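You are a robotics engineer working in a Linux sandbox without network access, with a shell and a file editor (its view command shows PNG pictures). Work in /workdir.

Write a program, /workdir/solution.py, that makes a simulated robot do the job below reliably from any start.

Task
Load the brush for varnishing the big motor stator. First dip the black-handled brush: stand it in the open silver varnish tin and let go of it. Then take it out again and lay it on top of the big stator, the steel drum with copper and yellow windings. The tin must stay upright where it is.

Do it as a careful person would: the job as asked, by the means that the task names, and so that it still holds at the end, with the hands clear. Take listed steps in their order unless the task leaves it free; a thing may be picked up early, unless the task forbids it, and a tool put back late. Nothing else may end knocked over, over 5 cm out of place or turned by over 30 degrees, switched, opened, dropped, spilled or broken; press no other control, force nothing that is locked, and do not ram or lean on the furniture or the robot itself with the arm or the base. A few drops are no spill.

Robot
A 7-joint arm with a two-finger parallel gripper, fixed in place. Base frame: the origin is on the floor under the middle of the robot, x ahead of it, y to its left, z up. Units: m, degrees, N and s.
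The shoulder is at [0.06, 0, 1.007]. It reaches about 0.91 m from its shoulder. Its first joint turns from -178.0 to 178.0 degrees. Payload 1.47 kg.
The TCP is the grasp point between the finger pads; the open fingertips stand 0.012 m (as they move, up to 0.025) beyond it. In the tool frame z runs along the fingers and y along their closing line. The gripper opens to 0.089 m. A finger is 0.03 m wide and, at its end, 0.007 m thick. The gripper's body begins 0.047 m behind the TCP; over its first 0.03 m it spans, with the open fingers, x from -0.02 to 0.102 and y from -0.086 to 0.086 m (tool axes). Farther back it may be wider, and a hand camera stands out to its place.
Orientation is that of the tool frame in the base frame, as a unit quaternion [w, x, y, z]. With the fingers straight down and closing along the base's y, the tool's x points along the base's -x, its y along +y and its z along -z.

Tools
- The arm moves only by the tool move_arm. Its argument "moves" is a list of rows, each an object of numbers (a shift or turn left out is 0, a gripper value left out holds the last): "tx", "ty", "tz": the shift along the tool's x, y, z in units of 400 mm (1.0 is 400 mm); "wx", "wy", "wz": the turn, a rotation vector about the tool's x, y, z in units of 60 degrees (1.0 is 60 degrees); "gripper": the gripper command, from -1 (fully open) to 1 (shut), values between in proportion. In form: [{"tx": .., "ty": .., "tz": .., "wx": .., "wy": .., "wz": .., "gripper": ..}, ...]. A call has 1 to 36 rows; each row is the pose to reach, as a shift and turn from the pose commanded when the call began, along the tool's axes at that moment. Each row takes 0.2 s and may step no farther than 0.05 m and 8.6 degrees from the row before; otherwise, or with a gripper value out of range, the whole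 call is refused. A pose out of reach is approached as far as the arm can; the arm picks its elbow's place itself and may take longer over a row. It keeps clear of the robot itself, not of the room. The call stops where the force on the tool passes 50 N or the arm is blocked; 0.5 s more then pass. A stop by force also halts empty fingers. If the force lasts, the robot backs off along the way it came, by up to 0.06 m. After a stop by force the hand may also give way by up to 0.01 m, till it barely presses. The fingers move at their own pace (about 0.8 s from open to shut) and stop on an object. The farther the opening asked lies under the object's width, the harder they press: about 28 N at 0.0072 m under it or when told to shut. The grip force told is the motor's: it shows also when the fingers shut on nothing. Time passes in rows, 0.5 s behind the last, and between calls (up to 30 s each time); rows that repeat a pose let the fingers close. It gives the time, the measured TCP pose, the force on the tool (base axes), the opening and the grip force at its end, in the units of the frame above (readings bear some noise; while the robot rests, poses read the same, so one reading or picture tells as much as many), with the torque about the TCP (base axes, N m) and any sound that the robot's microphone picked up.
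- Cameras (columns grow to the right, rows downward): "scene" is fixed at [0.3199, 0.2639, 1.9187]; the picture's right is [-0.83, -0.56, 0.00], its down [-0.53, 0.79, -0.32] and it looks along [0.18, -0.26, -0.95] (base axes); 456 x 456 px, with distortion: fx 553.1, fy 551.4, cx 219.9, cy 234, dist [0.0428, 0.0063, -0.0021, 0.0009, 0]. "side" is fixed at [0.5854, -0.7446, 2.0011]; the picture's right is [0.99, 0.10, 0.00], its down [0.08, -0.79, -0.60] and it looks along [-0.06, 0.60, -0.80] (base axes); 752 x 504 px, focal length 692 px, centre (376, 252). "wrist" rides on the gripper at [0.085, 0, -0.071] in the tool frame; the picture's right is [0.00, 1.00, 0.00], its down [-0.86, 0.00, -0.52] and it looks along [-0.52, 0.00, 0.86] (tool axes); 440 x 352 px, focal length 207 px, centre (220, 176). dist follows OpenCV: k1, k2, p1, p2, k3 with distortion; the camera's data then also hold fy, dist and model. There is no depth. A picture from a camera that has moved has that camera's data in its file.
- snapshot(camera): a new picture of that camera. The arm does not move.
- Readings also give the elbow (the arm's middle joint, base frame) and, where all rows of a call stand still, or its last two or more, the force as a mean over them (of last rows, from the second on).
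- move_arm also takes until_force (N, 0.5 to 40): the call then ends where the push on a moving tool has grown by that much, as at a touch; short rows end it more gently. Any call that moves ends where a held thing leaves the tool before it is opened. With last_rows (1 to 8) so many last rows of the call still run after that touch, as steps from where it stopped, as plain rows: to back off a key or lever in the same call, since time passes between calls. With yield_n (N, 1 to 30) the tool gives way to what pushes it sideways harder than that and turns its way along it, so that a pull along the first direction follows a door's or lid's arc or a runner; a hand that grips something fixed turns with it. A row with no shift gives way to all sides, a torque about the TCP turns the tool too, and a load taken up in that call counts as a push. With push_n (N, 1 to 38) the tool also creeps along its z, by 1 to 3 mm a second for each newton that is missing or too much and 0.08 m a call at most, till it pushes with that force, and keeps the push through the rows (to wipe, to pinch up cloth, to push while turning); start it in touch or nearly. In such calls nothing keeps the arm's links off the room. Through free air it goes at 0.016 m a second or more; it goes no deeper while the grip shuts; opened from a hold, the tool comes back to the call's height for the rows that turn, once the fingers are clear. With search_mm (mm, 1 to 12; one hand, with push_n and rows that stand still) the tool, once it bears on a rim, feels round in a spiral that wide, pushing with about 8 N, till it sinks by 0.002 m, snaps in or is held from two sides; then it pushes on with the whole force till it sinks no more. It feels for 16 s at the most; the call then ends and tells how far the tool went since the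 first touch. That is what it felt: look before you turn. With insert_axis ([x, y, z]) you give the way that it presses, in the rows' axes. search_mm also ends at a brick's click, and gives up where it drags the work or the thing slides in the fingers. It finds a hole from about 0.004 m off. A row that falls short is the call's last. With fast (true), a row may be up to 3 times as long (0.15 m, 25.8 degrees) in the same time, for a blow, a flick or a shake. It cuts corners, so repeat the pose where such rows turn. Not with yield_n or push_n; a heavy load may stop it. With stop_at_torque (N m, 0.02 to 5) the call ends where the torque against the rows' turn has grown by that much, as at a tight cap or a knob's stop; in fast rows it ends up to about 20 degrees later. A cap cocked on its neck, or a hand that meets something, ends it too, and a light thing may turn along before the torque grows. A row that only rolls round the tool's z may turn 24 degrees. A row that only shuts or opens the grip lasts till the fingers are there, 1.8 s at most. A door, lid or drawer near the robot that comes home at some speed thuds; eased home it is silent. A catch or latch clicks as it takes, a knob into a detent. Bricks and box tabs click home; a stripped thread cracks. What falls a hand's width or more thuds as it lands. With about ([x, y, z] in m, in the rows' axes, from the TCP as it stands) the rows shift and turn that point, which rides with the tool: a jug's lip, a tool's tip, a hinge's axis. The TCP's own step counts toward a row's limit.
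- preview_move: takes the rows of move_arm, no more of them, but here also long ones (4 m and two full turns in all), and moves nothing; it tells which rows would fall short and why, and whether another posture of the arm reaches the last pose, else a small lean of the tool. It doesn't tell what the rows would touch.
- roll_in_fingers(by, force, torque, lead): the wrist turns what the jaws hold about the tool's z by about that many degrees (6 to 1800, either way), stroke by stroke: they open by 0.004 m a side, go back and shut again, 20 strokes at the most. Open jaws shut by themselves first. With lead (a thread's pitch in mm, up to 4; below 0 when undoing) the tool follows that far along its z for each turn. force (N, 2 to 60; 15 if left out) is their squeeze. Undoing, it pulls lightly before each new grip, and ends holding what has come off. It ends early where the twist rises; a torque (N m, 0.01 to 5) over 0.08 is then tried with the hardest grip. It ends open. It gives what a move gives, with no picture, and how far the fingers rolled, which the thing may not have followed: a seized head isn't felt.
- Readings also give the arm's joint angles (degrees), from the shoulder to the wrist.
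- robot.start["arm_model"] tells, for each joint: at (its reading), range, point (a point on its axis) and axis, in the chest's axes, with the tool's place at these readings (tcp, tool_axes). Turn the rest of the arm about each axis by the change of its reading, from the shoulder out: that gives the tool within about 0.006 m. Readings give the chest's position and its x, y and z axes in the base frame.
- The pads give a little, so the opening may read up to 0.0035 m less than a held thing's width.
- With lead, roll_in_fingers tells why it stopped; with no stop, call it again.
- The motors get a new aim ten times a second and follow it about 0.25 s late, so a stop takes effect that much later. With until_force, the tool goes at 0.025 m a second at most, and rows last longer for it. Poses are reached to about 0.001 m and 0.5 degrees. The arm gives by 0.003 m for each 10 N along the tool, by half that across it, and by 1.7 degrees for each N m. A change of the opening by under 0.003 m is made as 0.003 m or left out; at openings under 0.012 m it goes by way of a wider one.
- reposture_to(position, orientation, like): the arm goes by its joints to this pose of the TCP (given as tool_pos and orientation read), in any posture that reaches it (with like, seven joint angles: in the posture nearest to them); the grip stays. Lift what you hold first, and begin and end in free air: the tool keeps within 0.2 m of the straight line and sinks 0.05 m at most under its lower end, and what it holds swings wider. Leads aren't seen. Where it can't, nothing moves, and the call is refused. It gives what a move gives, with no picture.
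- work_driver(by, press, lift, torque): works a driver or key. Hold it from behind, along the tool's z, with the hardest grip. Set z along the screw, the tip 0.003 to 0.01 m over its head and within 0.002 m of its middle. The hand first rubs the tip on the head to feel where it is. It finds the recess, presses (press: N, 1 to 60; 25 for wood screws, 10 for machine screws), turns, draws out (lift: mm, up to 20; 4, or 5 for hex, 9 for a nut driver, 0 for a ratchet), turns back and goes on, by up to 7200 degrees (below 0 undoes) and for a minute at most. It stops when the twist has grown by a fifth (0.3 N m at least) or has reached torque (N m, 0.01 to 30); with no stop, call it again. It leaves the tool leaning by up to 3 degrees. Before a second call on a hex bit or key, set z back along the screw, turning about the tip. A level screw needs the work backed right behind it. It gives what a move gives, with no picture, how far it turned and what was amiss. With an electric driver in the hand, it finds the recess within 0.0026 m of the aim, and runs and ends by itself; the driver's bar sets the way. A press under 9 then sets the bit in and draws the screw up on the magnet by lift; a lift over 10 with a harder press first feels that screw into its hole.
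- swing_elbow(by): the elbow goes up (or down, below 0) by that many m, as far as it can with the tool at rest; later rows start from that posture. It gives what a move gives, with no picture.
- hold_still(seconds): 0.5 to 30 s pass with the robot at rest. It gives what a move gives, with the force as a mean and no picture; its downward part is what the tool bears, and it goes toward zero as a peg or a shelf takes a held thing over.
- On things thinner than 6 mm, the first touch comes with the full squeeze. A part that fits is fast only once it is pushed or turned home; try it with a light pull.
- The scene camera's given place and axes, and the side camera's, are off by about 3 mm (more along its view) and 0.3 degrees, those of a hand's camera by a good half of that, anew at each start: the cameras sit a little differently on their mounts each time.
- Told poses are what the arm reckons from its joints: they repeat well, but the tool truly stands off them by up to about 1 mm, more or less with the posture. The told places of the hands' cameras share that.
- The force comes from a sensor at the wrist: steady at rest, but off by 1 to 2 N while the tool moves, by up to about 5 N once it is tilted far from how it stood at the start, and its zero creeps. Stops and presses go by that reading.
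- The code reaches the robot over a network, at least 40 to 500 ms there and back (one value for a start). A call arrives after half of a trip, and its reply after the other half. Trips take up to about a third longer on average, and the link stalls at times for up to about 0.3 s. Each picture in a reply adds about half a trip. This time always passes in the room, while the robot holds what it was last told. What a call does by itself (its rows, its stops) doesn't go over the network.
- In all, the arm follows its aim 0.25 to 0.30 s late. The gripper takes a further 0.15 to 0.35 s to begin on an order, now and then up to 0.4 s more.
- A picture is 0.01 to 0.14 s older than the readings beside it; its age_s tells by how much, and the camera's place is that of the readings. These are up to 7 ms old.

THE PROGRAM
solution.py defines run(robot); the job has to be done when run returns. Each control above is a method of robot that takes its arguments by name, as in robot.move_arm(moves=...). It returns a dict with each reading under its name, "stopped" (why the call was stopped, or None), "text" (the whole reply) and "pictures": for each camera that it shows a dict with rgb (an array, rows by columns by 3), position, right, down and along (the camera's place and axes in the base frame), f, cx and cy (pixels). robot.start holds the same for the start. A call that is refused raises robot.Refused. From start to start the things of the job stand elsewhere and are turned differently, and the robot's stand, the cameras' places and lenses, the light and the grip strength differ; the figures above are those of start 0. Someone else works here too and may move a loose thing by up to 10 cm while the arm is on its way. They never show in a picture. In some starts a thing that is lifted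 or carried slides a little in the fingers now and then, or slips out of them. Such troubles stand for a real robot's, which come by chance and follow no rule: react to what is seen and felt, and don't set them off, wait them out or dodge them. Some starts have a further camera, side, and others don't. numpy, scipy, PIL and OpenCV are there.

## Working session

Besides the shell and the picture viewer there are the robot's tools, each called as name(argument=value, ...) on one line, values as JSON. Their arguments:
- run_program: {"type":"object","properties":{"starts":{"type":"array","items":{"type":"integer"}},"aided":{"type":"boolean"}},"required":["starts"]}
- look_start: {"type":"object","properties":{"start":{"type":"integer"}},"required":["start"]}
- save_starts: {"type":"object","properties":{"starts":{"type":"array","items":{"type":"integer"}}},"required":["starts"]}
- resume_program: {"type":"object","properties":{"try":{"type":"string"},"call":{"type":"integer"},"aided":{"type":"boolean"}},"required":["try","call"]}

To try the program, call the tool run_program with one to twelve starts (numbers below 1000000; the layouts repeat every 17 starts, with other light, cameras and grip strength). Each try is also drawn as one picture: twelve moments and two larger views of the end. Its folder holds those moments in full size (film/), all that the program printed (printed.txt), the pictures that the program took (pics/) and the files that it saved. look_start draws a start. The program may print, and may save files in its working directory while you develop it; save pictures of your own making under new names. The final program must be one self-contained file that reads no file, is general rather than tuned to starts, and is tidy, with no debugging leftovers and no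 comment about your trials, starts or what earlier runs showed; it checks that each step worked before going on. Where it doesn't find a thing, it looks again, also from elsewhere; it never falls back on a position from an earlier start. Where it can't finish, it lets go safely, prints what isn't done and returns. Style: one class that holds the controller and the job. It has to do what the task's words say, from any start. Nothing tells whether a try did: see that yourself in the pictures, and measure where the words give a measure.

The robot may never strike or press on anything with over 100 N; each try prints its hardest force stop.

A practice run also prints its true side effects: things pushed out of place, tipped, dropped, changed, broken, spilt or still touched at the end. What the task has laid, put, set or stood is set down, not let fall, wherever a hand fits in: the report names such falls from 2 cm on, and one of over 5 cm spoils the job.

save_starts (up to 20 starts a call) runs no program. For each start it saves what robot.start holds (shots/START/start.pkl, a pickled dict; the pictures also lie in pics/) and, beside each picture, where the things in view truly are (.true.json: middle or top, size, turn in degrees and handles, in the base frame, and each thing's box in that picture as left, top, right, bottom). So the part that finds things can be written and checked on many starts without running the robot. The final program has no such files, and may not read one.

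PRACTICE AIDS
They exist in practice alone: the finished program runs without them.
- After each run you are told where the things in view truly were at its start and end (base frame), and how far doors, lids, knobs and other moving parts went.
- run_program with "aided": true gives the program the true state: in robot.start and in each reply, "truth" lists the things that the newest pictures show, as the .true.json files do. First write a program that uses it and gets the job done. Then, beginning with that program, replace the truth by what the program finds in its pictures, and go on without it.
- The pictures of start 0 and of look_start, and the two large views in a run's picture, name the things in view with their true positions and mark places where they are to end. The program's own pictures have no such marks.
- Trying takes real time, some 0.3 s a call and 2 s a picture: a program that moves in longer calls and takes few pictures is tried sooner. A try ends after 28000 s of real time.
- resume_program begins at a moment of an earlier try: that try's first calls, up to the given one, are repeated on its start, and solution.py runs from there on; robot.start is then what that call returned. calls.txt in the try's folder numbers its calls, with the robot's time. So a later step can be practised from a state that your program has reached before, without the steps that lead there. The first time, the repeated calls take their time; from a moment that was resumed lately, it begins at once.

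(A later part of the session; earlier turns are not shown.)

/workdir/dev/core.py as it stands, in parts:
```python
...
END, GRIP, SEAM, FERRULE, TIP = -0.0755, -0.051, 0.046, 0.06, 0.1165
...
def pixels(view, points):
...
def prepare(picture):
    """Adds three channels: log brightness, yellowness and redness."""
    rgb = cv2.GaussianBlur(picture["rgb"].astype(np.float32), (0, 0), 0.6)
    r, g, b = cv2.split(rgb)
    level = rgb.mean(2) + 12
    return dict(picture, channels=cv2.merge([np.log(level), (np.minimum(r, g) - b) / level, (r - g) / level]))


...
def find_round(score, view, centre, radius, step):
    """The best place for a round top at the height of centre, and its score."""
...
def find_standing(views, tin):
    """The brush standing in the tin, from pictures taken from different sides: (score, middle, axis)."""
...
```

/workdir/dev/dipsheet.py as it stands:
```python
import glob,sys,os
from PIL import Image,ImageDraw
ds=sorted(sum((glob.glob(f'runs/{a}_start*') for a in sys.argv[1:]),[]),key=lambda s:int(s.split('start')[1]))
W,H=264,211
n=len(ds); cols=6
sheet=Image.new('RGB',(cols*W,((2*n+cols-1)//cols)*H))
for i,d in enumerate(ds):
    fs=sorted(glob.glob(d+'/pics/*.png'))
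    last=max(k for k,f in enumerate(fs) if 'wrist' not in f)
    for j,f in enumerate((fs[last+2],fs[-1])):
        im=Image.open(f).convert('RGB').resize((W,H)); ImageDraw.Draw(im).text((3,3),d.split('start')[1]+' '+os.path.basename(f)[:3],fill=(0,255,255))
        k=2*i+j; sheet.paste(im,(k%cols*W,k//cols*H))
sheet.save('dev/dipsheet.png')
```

View /workdir/dev/dipsheet.png

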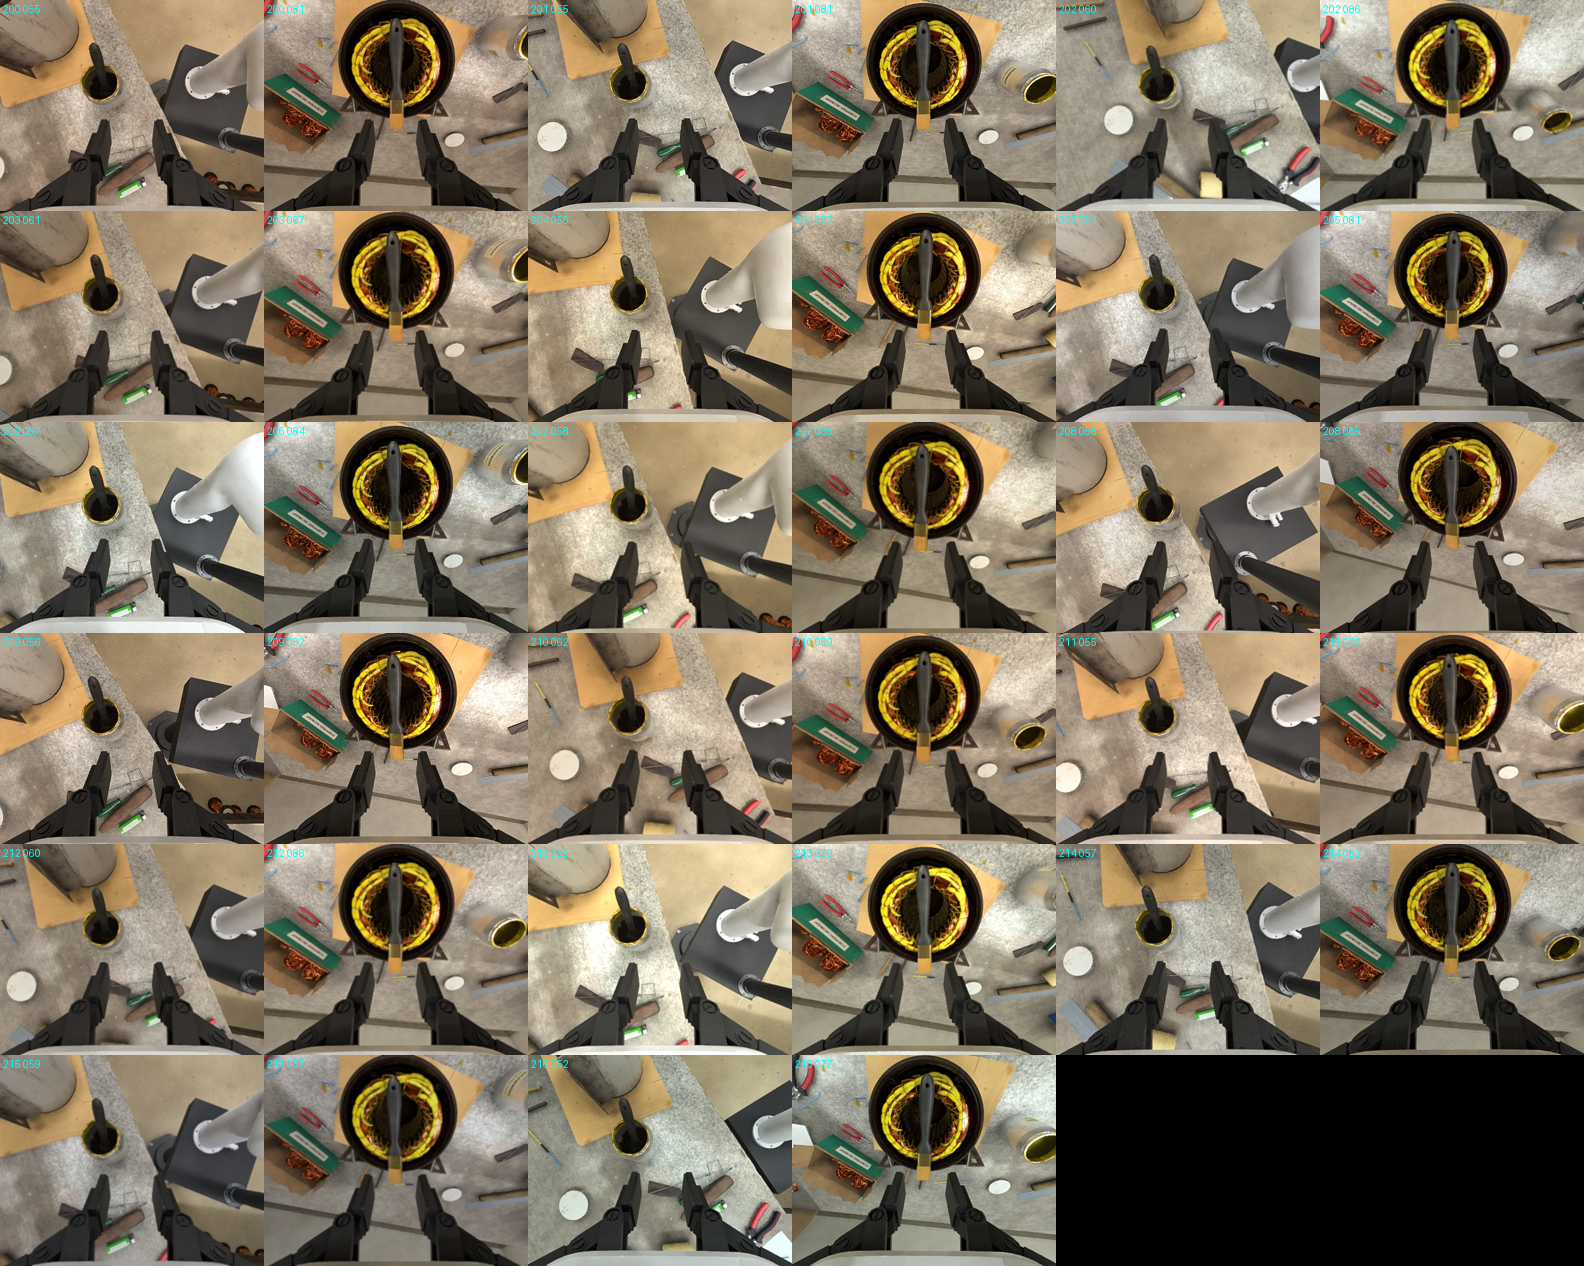

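run_program(starts=[311,4729,58213,67001,71234,83457,190872,245561,333901,412788,650432,918273])

```text
start 311: the program ran to its end; ended at 673 s after 281 calls; force stops 0; side effects: none; picture: runs/022_start311/film.png
truly, at the start (base frame, m): varnish brush middle [0.743, -0.252, 0.856], turned 44.0 degrees; varnish tin top [0.397, 0.146, 0.854], turned -49.0 degrees; large motor stator middle [0.67, 0.044, 0.944], turned -38.0 degrees
truly, at the end (base frame, m): varnish brush middle [0.401, 0.13, 0.96], turned 90.0 degrees; large motor stator middle [0.67, 0.044, 0.944], turned -38.0 degrees; diagonal pliers middle [0.153, 0.407, 0.857], turned 61.0 degrees; diagonal pliers handle middle [0.127, 0.411, 0.857], turned to 0.0 degrees (shut 0.0, open 32.0); sleeving offcut middle [0.165, 0.485, 0.851], turned -32.0 degrees; sleeving offcut middle [0.089, 0.483, 0.853], turned -163.0 degrees; long nail middle [0.234, 0.528, 0.854], turned -33.0 degrees; lighter button middle [0.256, 0.361, 0.855], slid to -0.0 (shut 0.0, open 0.004); gas lighter middle [0.276, 0.392, 0.855], turned -133.0 degrees; slot insulation sheet middle [0.116, 0.562, 0.85], its own corners [[-0.027, 0.482, 0.85], [0.077, 0.403, 0.851], [0.259, 0.641, 0.85], [0.155, 0.72, 0.85]], 100% lying open; wooden tamping stick middle [0.306, 0.365, 0.861], turned -127.0 degrees; lacing twine roll middle [0.353, 0.522, 0.877], turned -71.0 degrees; small screwdriver middle [0.312, 0.327, 0.86], turned -133.0 degrees; wire lacing hook middle [0.376, 0.315, 0.855], turned -149.0 degrees; fibre slot drift middle [0.425, 0.369, 0.853], turned 2.0 degrees; top tool chest drawer middle [0.117, 0.87, 1.08], slid to 0.0 (shut 0.0, open 0.175)
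truly, parts that move: varnish brush bristles turns from -40 (shut) to 40 (open) degrees: 0.2 at the start, -0.9 to 0.2 on the way, -0.2 at the end; combination pliers handle turns from 0 (shut) to 32 (open) degrees: -0 at the start, -0 to -0 on the way, -0 at the end; small red pliers handle turns from 0 (shut) to 32 (open) degrees: 0 at the start, 0 to 0 on the way, 0 at the end; small steel pliers handle turns from 0 (shut) to 32 (open) degrees: -0 at the start, -0 to -0 on the way, -0 at the end; diagonal pliers handle turns from 0 (shut) to 32 (open) degrees: 0 at the start, 0 to 0 on the way, 0 at the end; lighter button slides from 0 (shut) to 4 (open) mm: -0 at the start, -0 to -0 on the way, -0 at the end; top tool chest drawer slides from 0 (shut) to 175 (open) mm: 0 at the start, 0 to 0 on the way, 0 at the end
Setback: the brush is nowhere to be seen.
Setback: the brush is nowhere to be seen.
Setback: the brush is nowhere to be seen.
Setback: the brush is nowhere to be seen.
Setback: the brush is nowhere to be seen.
Not done: laying the brush on the stator, and dipping it before.

start 4729: the program ran to its end; ended at 97 s after 69 calls; force stops 0; side effects: none; picture: runs/022_start4729/film.png
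truly, at the start (base frame, m): varnish brush middle [0.651, -0.192, 0.856], turned 119.0 degrees; large motor stator middle [0.634, 0.079, 0.944], turned -38.0 degrees; varnish tin middle [0.332, 0.167, 0.915], turned 98.0 degrees; varnish brush bristles middle [0.606, -0.11, 0.856], turned to 0.2 degrees (shut -40.0, open 40.0)
truly, at the end (base frame, m): varnish brush middle [0.632, 0.081, 1.04], turned 60.0 degrees; varnish tin top [0.332, 0.167, 0.854], turned 98.0 degrees; large motor stator middle [0.634, 0.079, 0.944], turned -38.0 degrees; varnish brush bristles middle [0.678, 0.163, 1.041], turned to -0.1 degrees (shut -40.0, open 40.0); cardboard sheet middle [0.656, 0.102, 0.852], turned -52.0 degrees; blue wire offcut middle [0.782, -0.023, 0.855], turned -169.0 degrees; blue wire offcut middle [0.766, -0.049, 0.853], turned 175.0 degrees; blue wire offcut middle [0.774, -0.075, 0.851], turned 137.0 degrees; varnish tin middle [0.332, 0.167, 0.915], turned 98.0 degrees; small red pliers handle middle [0.882, -0.029, 0.855], turned to 0.0 degrees (shut 0.0, open 32.0); steel pin punch middle [0.852, 0.273, 0.855], turned 38.0 degrees; small red pliers middle [0.896, -0.019, 0.855], turned 101.0 degrees; wooden stirring stick middle [0.901, 0.227, 0.854], turned 28.0 degrees; spliced lead middle [0.764, 0.368, 0.853], turned -33.0 degrees
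truly, parts that move: varnish brush bristles turns from -40 (shut) to 40 (open) degrees: 0.2 at the start, -0.5 to 0.3 on the way, -0.1 at the end; combination pliers handle turns from 0 (shut) to 32 (open) degrees: -0 at the start, -0 to -0 on the way, -0 at the end; small red pliers handle turns from 0 (shut) to 32 (open) degrees: 0 at the start, 0 to 0 on the way, 0 at the end; small steel pliers handle turns from 0 (shut) to 32 (open) degrees: -0 at the start, -0 to -0 on the way, -0 at the end; diagonal pliers handle turns from 0 (shut) to 32 (open) degrees: 0 at the start, 0 to 0 on the way, 0 at the end; lighter button slides from 0 (shut) to 4 (open) mm: -0 at the start, -0 to -0 on the way, -0 at the end
Done: the brush was stood in the tin and now lies on the stator.

start 58213: the program ran to its end; ended at 108 s after 67 calls; force stops 0; side effects: none; picture: runs/022_start58213/film.png
truly, at the start (base frame, m): varnish brush middle [0.743, -0.252, 0.856], turned 44.0 degrees; large motor stator middle [0.67, 0.044, 0.944], turned -38.0 degrees; varnish tin middle [0.397, 0.146, 0.915], turned -49.0 degrees; cardboard sheet middle [0.691, 0.066, 0.852], turned -52.0 degrees
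truly, at the end (base frame, m): varnish brush middle [0.668, 0.042, 1.04], turned 53.0 degrees; varnish tin top [0.397, 0.146, 0.854], turned -49.0 degrees; large motor stator middle [0.67, 0.044, 0.944], turned -38.0 degrees; varnish brush bristles middle [0.724, 0.118, 1.04], turned to 0.2 degrees (shut -40.0, open 40.0); cardboard sheet middle [0.691, 0.066, 0.852], turned -52.0 degrees; blue wire offcut middle [0.818, -0.059, 0.855], turned -169.0 degrees; blue wire offcut middle [0.801, -0.084, 0.853], turned 174.0 degrees; varnish tin middle [0.397, 0.146, 0.915], turned -49.0 degrees; blue wire offcut middle [0.809, -0.111, 0.851], turned 137.0 degrees; small red pliers handle middle [0.917, -0.064, 0.855], turned to 0.0 degrees (shut 0.0, open 32.0); steel pin punch middle [0.887, 0.237, 0.855], turned 38.0 degrees; small red pliers middle [0.931, -0.055, 0.855], turned 101.0 degrees; wooden stirring stick middle [0.936, 0.192, 0.854], turned 28.0 degrees; spliced lead middle [0.799, 0.332, 0.853], turned -33.0 degrees
truly, parts that move: varnish brush bristles turns from -40 (shut) to 40 (open) degrees: 0.2 at the start, -0.9 to 0.2 on the way, 0.2 at the end; combination pliers handle turns from 0 (shut) to 32 (open) degrees: -0 at the start, -0 to -0 on the way, -0 at the end; small red pliers handle turns from 0 (shut) to 32 (open) degrees: 0 at the start, 0 to 0 on the way, 0 at the end; small steel pliers handle turns from 0 (shut) to 32 (open) degrees: -0 at the start, -0 to -0 on the way, -0 at the end; lighter button slides from 0 (shut) to 4 (open) mm: -0 at the start, -0 to -0 on the way, -0 at the end; diagonal pliers handle turns from 0 (shut) to 32 (open) degrees: 0 at the start, 0 to 0 on the way, 0 at the end
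Done: the brush was stood in the tin and now lies on the stator.

start 67001: the program ran to its end; ended at 103 s after 69 calls; force stops 0; side effects: none; picture: runs/022_start67001/film.png
truly, at the start (base frame, m): varnish brush middle [0.678, 0.319, 0.856], turned -176.0 degrees; large motor stator middle [0.442, 0.504, 0.944], turned 7.0 degrees; varnish tin middle [0.171, 0.337, 0.915], turned 91.0 degrees
truly, at the end (base frame, m): varnish brush middle [0.441, 0.504, 1.04], turned 103.0 degrees; large motor stator middle [0.443, 0.505, 0.944], turned 7.0 degrees; varnish brush bristles middle [0.42, 0.596, 1.041], turned to -0.2 degrees (shut -40.0, open 40.0); cardboard sheet middle [0.442, 0.536, 0.852], turned -7.0 degrees; blue wire offcut middle [0.62, 0.537, 0.855], turned -124.0 degrees; blue wire offcut middle [0.626, 0.507, 0.853], turned -141.0 degrees; blue wire offcut middle [0.651, 0.494, 0.851], turned -178.0 degrees; varnish tin middle [0.171, 0.337, 0.915], turned 91.0 degrees; small red pliers handle middle [0.694, 0.603, 0.855], turned to 0.0 degrees (shut 0.0, open 32.0); steel pin punch middle [0.46, 0.795, 0.855], turned 83.0 degrees; small red pliers middle [0.697, 0.62, 0.855], turned 146.0 degrees; spliced lead middle [0.33, 0.8, 0.853], turned 12.0 degrees; wooden stirring stick middle [0.526, 0.797, 0.854], turned 73.0 degrees
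truly, parts that move: varnish brush bristles turns from -40 (shut) to 40 (open) degrees: 0.2 at the start, -0.2 to 0.3 on the way, -0.2 at the end; combination pliers handle turns from 0 (shut) to 32 (open) degrees: -0 at the start, -0 to -0 on the way, -0 at the end; small red pliers handle turns from 0 (shut) to 32 (open) degrees: 0 at the start, 0 to 0 on the way, 0 at the end; small steel pliers handle turns from 0 (shut) to 32 (open) degrees: -0 at the start, -0 to -0 on the way, -0 at the end; diagonal pliers handle turns from 0 (shut) to 32 (open) degrees: 0 at the start, 0 to 0 on the way, 0 at the end; lighter button slides from 0 (shut) to 4 (open) mm: -0 at the start, -0 to -0 on the way, -0 at the end
Done: the brush was stood in the tin and now lies on the stator.

start 71234: the program ran to its end; ended at 108 s after 67 calls; force stops 0; side effects: none; picture: runs/022_start71234/film.png
truly, at the start (base frame, m): varnish brush middle [0.678, 0.319, 0.856], turned -176.0 degrees; large motor stator middle [0.442, 0.504, 0.944], turned 7.0 degrees; varnish tin middle [0.171, 0.337, 0.915], turned 91.0 degrees; cardboard sheet middle [0.442, 0.535, 0.852], turned -7.0 degrees; varnish brush bristles middle [0.585, 0.313, 0.856], turned to 0.2 degrees (shut -40.0, open 40.0)
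truly, at the end (base frame, m): varnish brush middle [0.445, 0.505, 1.04], turned 103.0 degrees; large motor stator middle [0.443, 0.505, 0.944], turned 7.0 degrees; varnish brush bristles middle [0.424, 0.597, 1.041], turned to -0.2 degrees (shut -40.0, open 40.0); cardboard sheet middle [0.442, 0.536, 0.852], turned -7.0 degrees; blue wire offcut middle [0.62, 0.537, 0.855], turned -124.0 degrees; blue wire offcut middle [0.626, 0.507, 0.853], turned -141.0 degrees; blue wire offcut middle [0.651, 0.494, 0.851], turned -178.0 degrees; varnish tin middle [0.171, 0.337, 0.915], turned 91.0 degrees; small red pliers handle middle [0.694, 0.603, 0.855], turned to 0.0 degrees (shut 0.0, open 32.0); steel pin punch middle [0.459, 0.795, 0.855], turned 83.0 degrees; small red pliers middle [0.697, 0.62, 0.855], turned 146.0 degrees; wooden stirring stick middle [0.526, 0.797, 0.854], turned 73.0 degrees; spliced lead middle [0.33, 0.8, 0.853], turned 12.0 degrees
truly, parts that move: varnish brush bristles turns from -40 (shut) to 40 (open) degrees: 0.2 at the start, -0.8 to 0.3 on the way, -0.2 at the end; combination pliers handle turns from 0 (shut) to 32 (open) degrees: -0 at the start, -0 to -0 on the way, -0 at the end; small red pliers handle turns from 0 (shut) to 32 (open) degrees: 0 at the start, 0 to 0 on the way, 0 at the end; small steel pliers handle turns from 0 (shut) to 32 (open) degrees: -0 at the start, -0 to -0 on the way, -0 at the end; diagonal pliers handle turns from 0 (shut) to 32 (open) degrees: 0 at the start, 0 to 0 on the way, 0 at the end; lighter button slides from 0 (shut) to 4 (open) mm: -0 at the start, -0 to -0 on the way, -0 at the end
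Done: the brush was stood in the tin and now lies on the stator.

start 83457: the program ran to its end; ended at 129 s after 69 calls; force stops 0; side effects: none; picture: runs/022_start83457/film.png
truly, at the start (base frame, m): varnish brush middle [0.678, 0.319, 0.856], turned -176.0 degrees; large motor stator middle [0.442, 0.504, 0.944], turned 7.0 degrees; varnish tin middle [0.171, 0.337, 0.915], turned 91.0 degrees; wire lacing hook middle [0.043, 0.489, 0.855], turned -104.0 degrees
truly, at the end (base frame, m): varnish brush middle [0.441, 0.503, 1.04], turned 104.0 degrees; large motor stator middle [0.443, 0.505, 0.944], turned 7.0 degrees; varnish brush bristles middle [0.418, 0.595, 1.041], turned to -0.1 degrees (shut -40.0, open 40.0); cardboard sheet middle [0.442, 0.536, 0.852], turned -7.0 degrees; blue wire offcut middle [0.62, 0.537, 0.855], turned -124.0 degrees; blue wire offcut middle [0.626, 0.507, 0.853], turned -141.0 degrees; blue wire offcut middle [0.651, 0.494, 0.851], turned -178.0 degrees; varnish tin middle [0.171, 0.337, 0.915], turned 91.0 degrees; small red pliers handle middle [0.694, 0.603, 0.855], turned to 0.0 degrees (shut 0.0, open 32.0); steel pin punch middle [0.46, 0.795, 0.855], turned 83.0 degrees; small red pliers middle [0.697, 0.62, 0.855], turned 146.0 degrees; spliced lead middle [0.33, 0.8, 0.853], turned 12.0 degrees; wooden stirring stick middle [0.526, 0.797, 0.854], turned 73.0 degrees
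truly, parts that move: varnish brush bristles turns from -40 (shut) to 40 (open) degrees: 0.2 at the start, -0.1 to 0.3 on the way, -0.1 at the end; combination pliers handle turns from 0 (shut) to 32 (open) degrees: -0 at the start, -0 to -0 on the way, -0 at the end; small red pliers handle turns from 0 (shut) to 32 (open) degrees: 0 at the start, 0 to 0 on the way, 0 at the end; small steel pliers handle turns from 0 (shut) to 32 (open) degrees: -0 at the start, -0 to -0 on the way, -0 at the end; diagonal pliers handle turns from 0 (shut) to 32 (open) degrees: 0 at the start, 0 to 0 on the way, 0 at the end; lighter button slides from 0 (shut) to 4 (open) mm: -0 at the start, -0 to -0 on the way, -0 at the end
Done: the brush was stood in the tin and now lies on the stator.

start 190872: the program ran to its end; ended at 121 s after 74 calls; force stops 0; side effects: none; picture: runs/022_start190872/film.png
truly, at the start (base frame, m): varnish brush middle [0.507, -0.13, 0.856], turned -52.0 degrees; large motor stator middle [0.599, 0.044, 0.944], turned -38.0 degrees; varnish tin middle [0.351, 0.162, 0.915], turned -134.0 degrees; varnish brush bristles middle [0.564, -0.204, 0.856], turned to 0.2 degrees (shut -40.0, open 40.0)
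truly, at the end (base frame, m): varnish brush middle [0.6, 0.044, 1.04], turned 55.0 degrees; large motor stator middle [0.599, 0.044, 0.944], turned -38.0 degrees; varnish brush bristles middle [0.654, 0.12, 1.041], turned to -0.2 degrees (shut -40.0, open 40.0); cardboard sheet middle [0.621, 0.066, 0.852], turned -52.0 degrees; blue wire offcut middle [0.747, -0.058, 0.855], turned -169.0 degrees; blue wire offcut middle [0.731, -0.084, 0.853], turned 175.0 degrees; blue wire offcut middle [0.739, -0.11, 0.851], turned 137.0 degrees; varnish tin middle [0.351, 0.162, 0.915], turned -134.0 degrees; small red pliers handle middle [0.847, -0.064, 0.855], turned to 0.0 degrees (shut 0.0, open 32.0); steel pin punch middle [0.816, 0.238, 0.855], turned 38.0 degrees; small red pliers middle [0.86, -0.055, 0.855], turned 101.0 degrees; wooden stirring stick middle [0.865, 0.192, 0.854], turned 28.0 degrees; spliced lead middle [0.728, 0.333, 0.853], turned -33.0 degrees; tangled copper wad middle [0.966, 0.063, 0.899], turned -84.0 degrees
truly, parts that move: varnish brush bristles turns from -40 (shut) to 40 (open) degrees: 0.2 at the start, -0.8 to 0.3 on the way, -0.2 at the end; combination pliers handle turns from 0 (shut) to 32 (open) degrees: -0 at the start, -0 to -0 on the way, -0 at the end; small red pliers handle turns from 0 (shut) to 32 (open) degrees: 0 at the start, 0 to 0 on the way, 0 at the end; lighter button slides from 0 (shut) to 4 (open) mm: -0 at the start, -0 to -0 on the way, -0 at the end; diagonal pliers handle turns from 0 (shut) to 32 (open) degrees: 0 at the start, 0 to 0 on the way, 0 at the end
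Done: the brush was stood in the tin and now lies on the stator.

start 245561: the program ran to its end; ended at 124 s after 68 calls; force stops 0; side effects: none; picture: runs/022_start245561/film.png
truly, at the start (base frame, m): varnish brush middle [0.507, -0.13, 0.856], turned -52.0 degrees; large motor stator middle [0.599, 0.044, 0.944], turned -38.0 degrees; varnish tin middle [0.351, 0.162, 0.915], turned -134.0 degrees; wire lacing hook middle [0.305, 0.315, 0.855], turned -149.0 degrees; wooden tamping stick middle [0.235, 0.365, 0.861], turned -127.0 degrees; small screwdriver middle [0.242, 0.327, 0.86], turned -133.0 degrees; fibre slot drift middle [0.355, 0.369, 0.853], turned 2.0 degrees
truly, at the end (base frame, m): varnish brush middle [0.598, 0.041, 1.04], turned 55.0 degrees; large motor stator middle [0.599, 0.044, 0.944], turned -38.0 degrees; varnish brush bristles middle [0.652, 0.117, 1.04], turned to 0.2 degrees (shut -40.0, open 40.0); cardboard sheet middle [0.621, 0.066, 0.852], turned -52.0 degrees; blue wire offcut middle [0.747, -0.059, 0.855], turned -169.0 degrees; blue wire offcut middle [0.731, -0.084, 0.853], turned 174.0 degrees; blue wire offcut middle [0.739, -0.111, 0.851], turned 137.0 degrees; varnish tin middle [0.351, 0.162, 0.915], turned -134.0 degrees; small red pliers handle middle [0.847, -0.064, 0.855], turned to 0.0 degrees (shut 0.0, open 32.0); steel pin punch middle [0.816, 0.237, 0.855], turned 38.0 degrees; small red pliers middle [0.86, -0.055, 0.855], turned 101.0 degrees; wooden stirring stick middle [0.865, 0.192, 0.854], turned 28.0 degrees; spliced lead middle [0.728, 0.332, 0.853], turned -33.0 degrees; tangled copper wad middle [0.966, 0.062, 0.899], turned -84.0 degrees
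truly, parts that move: varnish brush bristles turns from -40 (shut) to 40 (open) degrees: 0.2 at the start, -0.2 to 0.3 on the way, 0.2 at the end; combination pliers handle turns from 0 (shut) to 32 (open) degrees: -0 at the start, -0 to -0 on the way, -0 at the end; small red pliers handle turns from 0 (shut) to 32 (open) degrees: 0 at the start, 0 to 0 on the way, 0 at the end; lighter button slides from 0 (shut) to 4 (open) mm: -0 at the start, -0 to -0 on the way, -0 at the end; diagonal pliers handle turns from 0 (shut) to 32 (open) degrees: 0 at the start, 0 to 0 on the way, 0 at the end
Done: the brush was stood in the tin and now lies on the stator.

start 333901: the program ran to its end; ended at 111 s after 67 calls; force stops 0; side effects: none; picture: runs/022_start333901/film.png
truly, at the start (base frame, m): varnish brush middle [0.678, 0.319, 0.856], turned -176.0 degrees; large motor stator middle [0.442, 0.504, 0.944], turned 7.0 degrees; varnish tin middle [0.171, 0.337, 0.915], turned 91.0 degrees; wire lacing hook middle [0.043, 0.489, 0.855], turned -104.0 degrees; wooden tamping stick middle [-0.041, 0.474, 0.861], turned -82.0 degrees; small screwdriver middle [-0.01, 0.452, 0.86], turned -88.0 degrees; gas lighter middle [-0.082, 0.473, 0.855], turned -88.0 degrees; fibre slot drift middle [0.04, 0.562, 0.853], turned 47.0 degrees; diagonal pliers middle [-0.18, 0.396, 0.857], turned 106.0 degrees
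truly, at the end (base frame, m): varnish brush middle [0.443, 0.505, 1.04], turned 103.0 degrees; large motor stator middle [0.443, 0.505, 0.944], turned 7.0 degrees; varnish brush bristles middle [0.422, 0.597, 1.041], turned to -0.1 degrees (shut -40.0, open 40.0); cardboard sheet middle [0.442, 0.536, 0.852], turned -7.0 degrees; blue wire offcut middle [0.62, 0.537, 0.855], turned -124.0 degrees; blue wire offcut middle [0.626, 0.507, 0.853], turned -140.0 degrees; blue wire offcut middle [0.651, 0.494, 0.851], turned -178.0 degrees; varnish tin middle [0.171, 0.337, 0.915], turned 91.0 degrees; small red pliers handle middle [0.694, 0.603, 0.855], turned to 0.0 degrees (shut 0.0, open 32.0); steel pin punch middle [0.46, 0.795, 0.855], turned 83.0 degrees; small red pliers middle [0.697, 0.62, 0.855], turned 146.0 degrees; spliced lead middle [0.33, 0.8, 0.853], turned 12.0 degrees; wooden stirring stick middle [0.526, 0.797, 0.854], turned 73.0 degrees
truly, parts that move: varnish brush bristles turns from -40 (shut) to 40 (open) degrees: 0.2 at the start, -1.2 to 0.3 on the way, -0.1 at the end; small red pliers handle turns from 0 (shut) to 32 (open) degrees: 0 at the start, 0 to 0 on the way, 0 at the end; combination pliers handle turns from 0 (shut) to 32 (open) degrees: -0 at the start, -0 to -0 on the way, -0 at the end; small steel pliers handle turns from 0 (shut) to 32 (open) degrees: -0 at the start, -0 to -0 on the way, -0 at the end; diagonal pliers handle turns from 0 (shut) to 32 (open) degrees: 0 at the start, 0 to 0 on the way, 0 at the end; lighter button slides from 0 (shut) to 4 (open) mm: -0 at the start, -0 to -0 on the way, -0 at the end
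Done: the brush was stood in the tin and now lies on the stator.

start 412788: the program ran to its end; ended at 119 s after 66 calls; force stops 0; side effects: none; picture: runs/022_start412788/film.png
truly, at the start (base frame, m): varnish brush middle [0.699, -0.23, 0.856], turned -74.0 degrees; large motor stator middle [0.634, 0.079, 0.944], turned -38.0 degrees; varnish tin middle [0.368, 0.192, 0.915], turned 135.0 degrees; wire lacing hook middle [0.341, 0.351, 0.855], turned -149.0 degrees; wooden tamping stick middle [0.27, 0.4, 0.861], turned -127.0 degrees; small screwdriver middle [0.277, 0.362, 0.86], turned -133.0 degrees; lighter button middle [0.22, 0.396, 0.855], slid to -0.0 (shut 0.0, open 0.004); fibre slot drift middle [0.39, 0.405, 0.853], turned 2.0 degrees; gas lighter middle [0.241, 0.428, 0.855], turned -133.0 degrees; diagonal pliers middle [0.117, 0.442, 0.857], turned 61.0 degrees
truly, at the end (base frame, m): varnish brush middle [0.635, 0.079, 1.04], turned 58.0 degrees; varnish tin top [0.368, 0.192, 0.854], turned 135.0 degrees; large motor stator middle [0.634, 0.08, 0.944], turned -38.0 degrees; varnish brush bristles middle [0.685, 0.158, 1.041], turned to -0.1 degrees (shut -40.0, open 40.0); cardboard sheet middle [0.656, 0.102, 0.852], turned -52.0 degrees; blue wire offcut middle [0.782, -0.023, 0.855], turned -169.0 degrees; blue wire offcut middle [0.766, -0.049, 0.853], turned 174.0 degrees; varnish tin middle [0.368, 0.192, 0.915], turned 135.0 degrees; blue wire offcut middle [0.774, -0.075, 0.851], turned 137.0 degrees; small red pliers handle middle [0.882, -0.029, 0.855], turned to 0.0 degrees (shut 0.0, open 32.0); steel pin punch middle [0.852, 0.273, 0.855], turned 38.0 degrees; small red pliers middle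 [0.896, -0.019, 0.855], turned 101.0 degrees; wooden stirring stick middle [0.901, 0.227, 0.854], turned 28.0 degrees; spliced lead middle [0.764, 0.368, 0.853], turned -33.0 degrees
truly, parts that move: lighter button slides from 0 (shut) to 4 (open) mm: -0 at the start, -0 to -0 on the way, -0 at the end; small red pliers handle turns from 0 (shut) to 32 (open) degrees: 0 at the start, 0 to 0 on the way, 0 at the end; varnish brush bristles turns from -40 (shut) to 40 (open) degrees: 0.2 at the start, -1.2 to 0.2 on the way, -0.1 at the end; combination pliers handle turns from 0 (shut) to 32 (open) degrees: -0 at the start, -0 to -0 on the way, -0 at the end; small steel pliers handle turns from 0 (shut) to 32 (open) degrees: -0 at the start, -0 to -0 on the way, -0 at the end; diagonal pliers handle turns from 0 (shut) to 32 (open) degrees: 0 at the start, 0 to 0 on the way, 0 at the end
Done: the brush was stood in the tin and now lies on the stator.

start 650432: the program ran to its end; ended at 93 s after 62 calls; force stops 0; side effects: none; picture: runs/022_start650432/film.png
truly, at the start (base frame, m): varnish brush middle [0.268, -0.56, 0.856], turned 82.0 degrees; varnish tin top [0.506, -0.182, 0.854], turned -7.0 degrees; large motor stator middle [0.454, -0.443, 0.944], turned -84.0 degrees; varnish brush bristles middle [0.281, -0.467, 0.856], turned to 0.2 degrees (shut -40.0, open 40.0)
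truly, at the end (base frame, m): varnish brush middle [0.454, -0.441, 1.04], turned 1.0 degrees; large motor stator middle [0.454, -0.443, 0.944], turned -84.0 degrees; varnish brush bristles middle [0.548, -0.439, 1.041], turned to -0.1 degrees (shut -40.0, open 40.0); cardboard sheet middle [0.485, -0.442, 0.852], turned -97.0 degrees; varnish tin middle [0.506, -0.182, 0.915], turned -7.0 degrees; small red pliers handle middle [0.553, -0.694, 0.855], turned to 0.0 degrees (shut 0.0, open 32.0); steel pin punch middle [0.745, -0.46, 0.855], turned -7.0 degrees; small red pliers middle [0.569, -0.697, 0.855], turned 56.0 degrees; wooden stirring stick middle [0.747, -0.527, 0.854], turned -17.0 degrees; spliced lead middle [0.75, -0.33, 0.853], turned -78.0 degrees
truly, parts that move: varnish brush bristles turns from -40 (shut) to 40 (open) degrees: 0.2 at the start, -0.1 to 0.3 on the way, -0.1 at the end; combination pliers handle turns from 0 (shut) to 32 (open) degrees: -0 at the start, -0 to -0 on the way, -0 at the end; small red pliers handle turns from 0 (shut) to 32 (open) degrees: 0 at the start, 0 to 0 on the way, 0 at the end; small steel pliers handle turns from 0 (shut) to 32 (open) degrees: -0 at the start, -0 to -0 on the way, -0 at the end; lighter button slides from 0 (shut) to 4 (open) mm: -0 at the start, -0 to -0 on the way, -0 at the end; diagonal pliers handle turns from 0 (shut) to 32 (open) degrees: 0 at the start, 0 to 0 on the way, 0 at the end
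Done: the brush was stood in the tin and now lies on the stator.

start 918273: the program ran to its end; ended at 102 s after 70 calls; force stops 0; side effects: none; picture: runs/022_start918273/film.png
truly, at the start (base frame, m): varnish brush middle [0.668, -0.244, 0.856], turned 23.0 degrees; large motor stator middle [0.599, 0.044, 0.944], turned -38.0 degrees; varnish tin middle [0.314, 0.149, 0.915], turned -120.0 degrees; wire lacing hook middle [0.305, 0.315, 0.855], turned -149.0 degrees; small screwdriver middle [0.242, 0.327, 0.86], turned -133.0 degrees; fibre slot drift middle [0.355, 0.369, 0.853], turned 2.0 degrees; wooden tamping stick middle [0.235, 0.365, 0.861], turned -127.0 degrees; lighter button middle [0.185, 0.361, 0.855], slid to -0.0 (shut 0.0, open 0.004); gas lighter middle [0.206, 0.392, 0.855], turned -133.0 degrees; lacing twine roll middle [0.283, 0.522, 0.877], turned -71.0 degrees
truly, at the end (base frame, m): varnish brush middle [0.596, 0.043, 1.04], turned 54.0 degrees; varnish tin top [0.314, 0.149, 0.854], turned -120.0 degrees; large motor stator middle [0.599, 0.044, 0.944], turned -38.0 degrees; varnish brush bristles middle [0.651, 0.119, 1.04], turned to 0.2 degrees (shut -40.0, open 40.0); cardboard sheet middle [0.621, 0.066, 0.852], turned -52.0 degrees; blue wire offcut middle [0.747, -0.058, 0.855], turned -169.0 degrees; blue wire offcut middle [0.731, -0.084, 0.853], turned 174.0 degrees; blue wire offcut middle [0.739, -0.11, 0.851], turned 137.0 degrees; varnish tin middle [0.314, 0.149, 0.915], turned -120.0 degrees; small red pliers handle middle [0.847, -0.064, 0.855], turned to 0.0 degrees (shut 0.0, open 32.0); steel pin punch middle [0.816, 0.238, 0.855], turned 38.0 degrees; small red pliers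 middle [0.86, -0.055, 0.855], turned 101.0 degrees; wooden stirring stick middle [0.865, 0.192, 0.854], turned 28.0 degrees; spliced lead middle [0.728, 0.333, 0.853], turned -33.0 degrees
truly, parts that move: lighter button slides from 0 (shut) to 4 (open) mm: -0 at the start, -0 to -0 on the way, -0 at the end; small red pliers handle turns from 0 (shut) to 32 (open) degrees: 0 at the start, 0 to 0 on the way, 0 at the end; varnish brush bristles turns from -40 (shut) to 40 (open) degrees: 0.2 at the start, -0.8 to 0.3 on the way, 0.2 at the end; combination pliers handle turns from 0 (shut) to 32 (open) degrees: -0 at the start, -0 to -0 on the way, -0 at the end; small steel pliers handle turns from 0 (shut) to 32 (open) degrees: -0 at the start, -0 to -0 on the way, -0 at the end; diagonal pliers handle turns from 0 (shut) to 32 (open) degrees: 0 at the start, 0 to 0 on the way, 0 at the end
Done: the brush was stood in the tin and now lies on the stator.
```

```bash
cd /workdir; python dev/dipsheet.py 022 >/dev/null; ls runs/022_start311/pics | grep png | head -50 | tr '\n' ' '; sed -n 30,62p runs/022_start311/calls.txt | tr '\n' ';'; cat runs/022_start311/pics/0{5,6}*wrist.json | head -c 1500
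```

```text
000_scene.png 000_side.png 000_wrist.png 001_scene.png 002_scene.png 003_scene.png 007_wrist.png 012_wrist.png 025_wrist.png 027_wrist.png 030_wrist.png 032_wrist.png 033_wrist.png 036_wrist.png 038_wrist.png 040_scene.png 041_side.png 045_scene.png 046_side.png 051_wrist.png 053_wrist.png 054_scene.png 055_side.png 062_wrist.png 067_wrist.png 069_scene.png 070_side.png 074_wrist.png 075_scene.png 076_side.png 081_wrist.png 082_scene.png 083_side.png 087_wrist.png 088_scene.png 089_side.png 094_wrist.png 095_scene.png 096_side.png 103_wrist.png 104_scene.png 105_side.png 109_wrist.png 111_wrist.png 112_scene.png 113_side.png 119_wrist.png 124_wrist.png 125_scene.png 126_side.png 30 52.3 s snapshot;31 53.5 s move_arm;32 53.8 s snapshot;33 54.2 s snapshot;34 61.6 s move_arm;35 62.7 s move_arm;36 63.0 s snapshot;37 63.5 s snapshot;38 65.2 s move_arm;39 66.4 s move_arm;40 69.0 s move_arm;41 69.3 s snapshot;42 71.7 s move_arm;43 72.0 s snapshot;44 72.8 s snapshot;45 75.4 s snapshot;46 80.7 s move_arm;47 83.2 s move_arm;48 86.0 s move_arm;49 87.8 s move_arm;50 88.0 s snapshot;51 92.4 s move_arm;52 95.0 s move_arm;53 97.2 s move_arm;54 97.5 s snapshot;55 100.2 s snapshot;56 103.3 s snapshot;57 109.1 s move_arm;58 111.5 s move_arm;59 111.8 s snapshot;60 114.8 s snapshot;61 117.9 s snapshot;62 123.7 s move_arm;{"position": [0.4417, 0.2188, 1.2173], "right": [-0.9731, -0.2304, 0.0014], "down": [-0.2299, 0.9705, -0.0721], "along": [0.0152, -0.0705, -0.9974], "f": 207.0, "cx": 220.0, "cy": 176.0, "age_s": 0.085}{"position": [0.3242, 0.1894, 1.2163], "right": [-0.9728, -0.2317, -0.0052], "down": [-0.2309, 0.9709, -0.0634], "along": [0.0198, -0.0605, -0.9979], "f": 207.0, "cx": 220.0, "cy": 176.0, "age_s": 0.097}{"position": [0.682, -0.2336, 1.1395], "right": [-0.2737, 0.912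, -0.3056], "down": [0.4419, 0.4014, 0.8022], "along": [0.8543, 0.0845, -0.5129], "f": 207.0, "cx": 220.0, "cy": 176.0, "age_s": 0.097}{"position": [0.4118, 0.0681, 1.1859], "right": [-0.9807, -0.1955, 0.0021], "down": [-0.166, 0.8382, 0.5196], "along": [-0.1033, 0.5092, -0.8544], "f": 207.0, "cx": 220.0, "cy": 176.0, "age_s": 0.088}Traceback (most recent call last):
  File "/workdir/dev/dipsheet.py", line 10, in <module>
    for j,f in enumerate((fs[last+2],fs[-1])):
                          ~~^^^^^^^^
IndexError: list index out of range
```

```bash
cd /workdir; cat > dev/s311.py <<'E'
import json,sys,numpy as np,cv2
from PIL import Image
from core import *
d='../runs/022_start311/pics/'
def load(n):
    v={k:(np.array(x) if isinstance(x,list) else x) for k,x in json.load(open(d+n+'.json')).items()}
    v['rgb']=np.array(Image.open(d+n+'.png').convert('RGB')); return prepare(v)
tin=np.array([0.397,0.146,0.98]); out=[]
for pair in (('051_wrist','053_wrist'),('109_wrist','111_wrist')):
    vs=[load(n) for n in pair]
    for v in vs:
        t,val=find_round(tin_score,v,tin,0.13,0.003); print(t,val)
        if val>0.28: tin=t
    val,m,a=find_standing(vs,tin); print(val,m,a)
    for v in vs:
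        im=cv2.resize(v['rgb'],None,fx=4,fy=4,interpolation=cv2.INTER_CUBIC)
        for p in pixels(v,m+np.linspace(END,-0.022,8)[:,None]*a): cv2.circle(im,tuple(int(x) for x in (p+0.5)*4),2,(255,0,0),-1)
        c=((pixels(v,tin[None])[0]+0.5)*4).astype(int)
        out.append(im[max(c[1]-330,0):max(c[1]-330,0)+500,c[0]-200:c[0]+200])
Image.fromarray(np.hstack(out)).save('s311.png')
E
cd dev; python s311.py
```

```text
[0.397176 0.1435   0.98    ] 0.60789025
[0.398    0.144684 0.98    ] 0.55947936
0.6188403680154305 [0.4006441  0.12772219 0.96365801] [-0.00992174  0.40215141 -0.91551942]
[0.3971944 0.144044  0.98     ] 0.60621715
[0.3978888 0.1446952 0.98     ] 0.5442904
0.5463915387137572 [0.39745887 0.12771458 0.96236514] [-0.05083134  0.42360049 -0.90442181]
```

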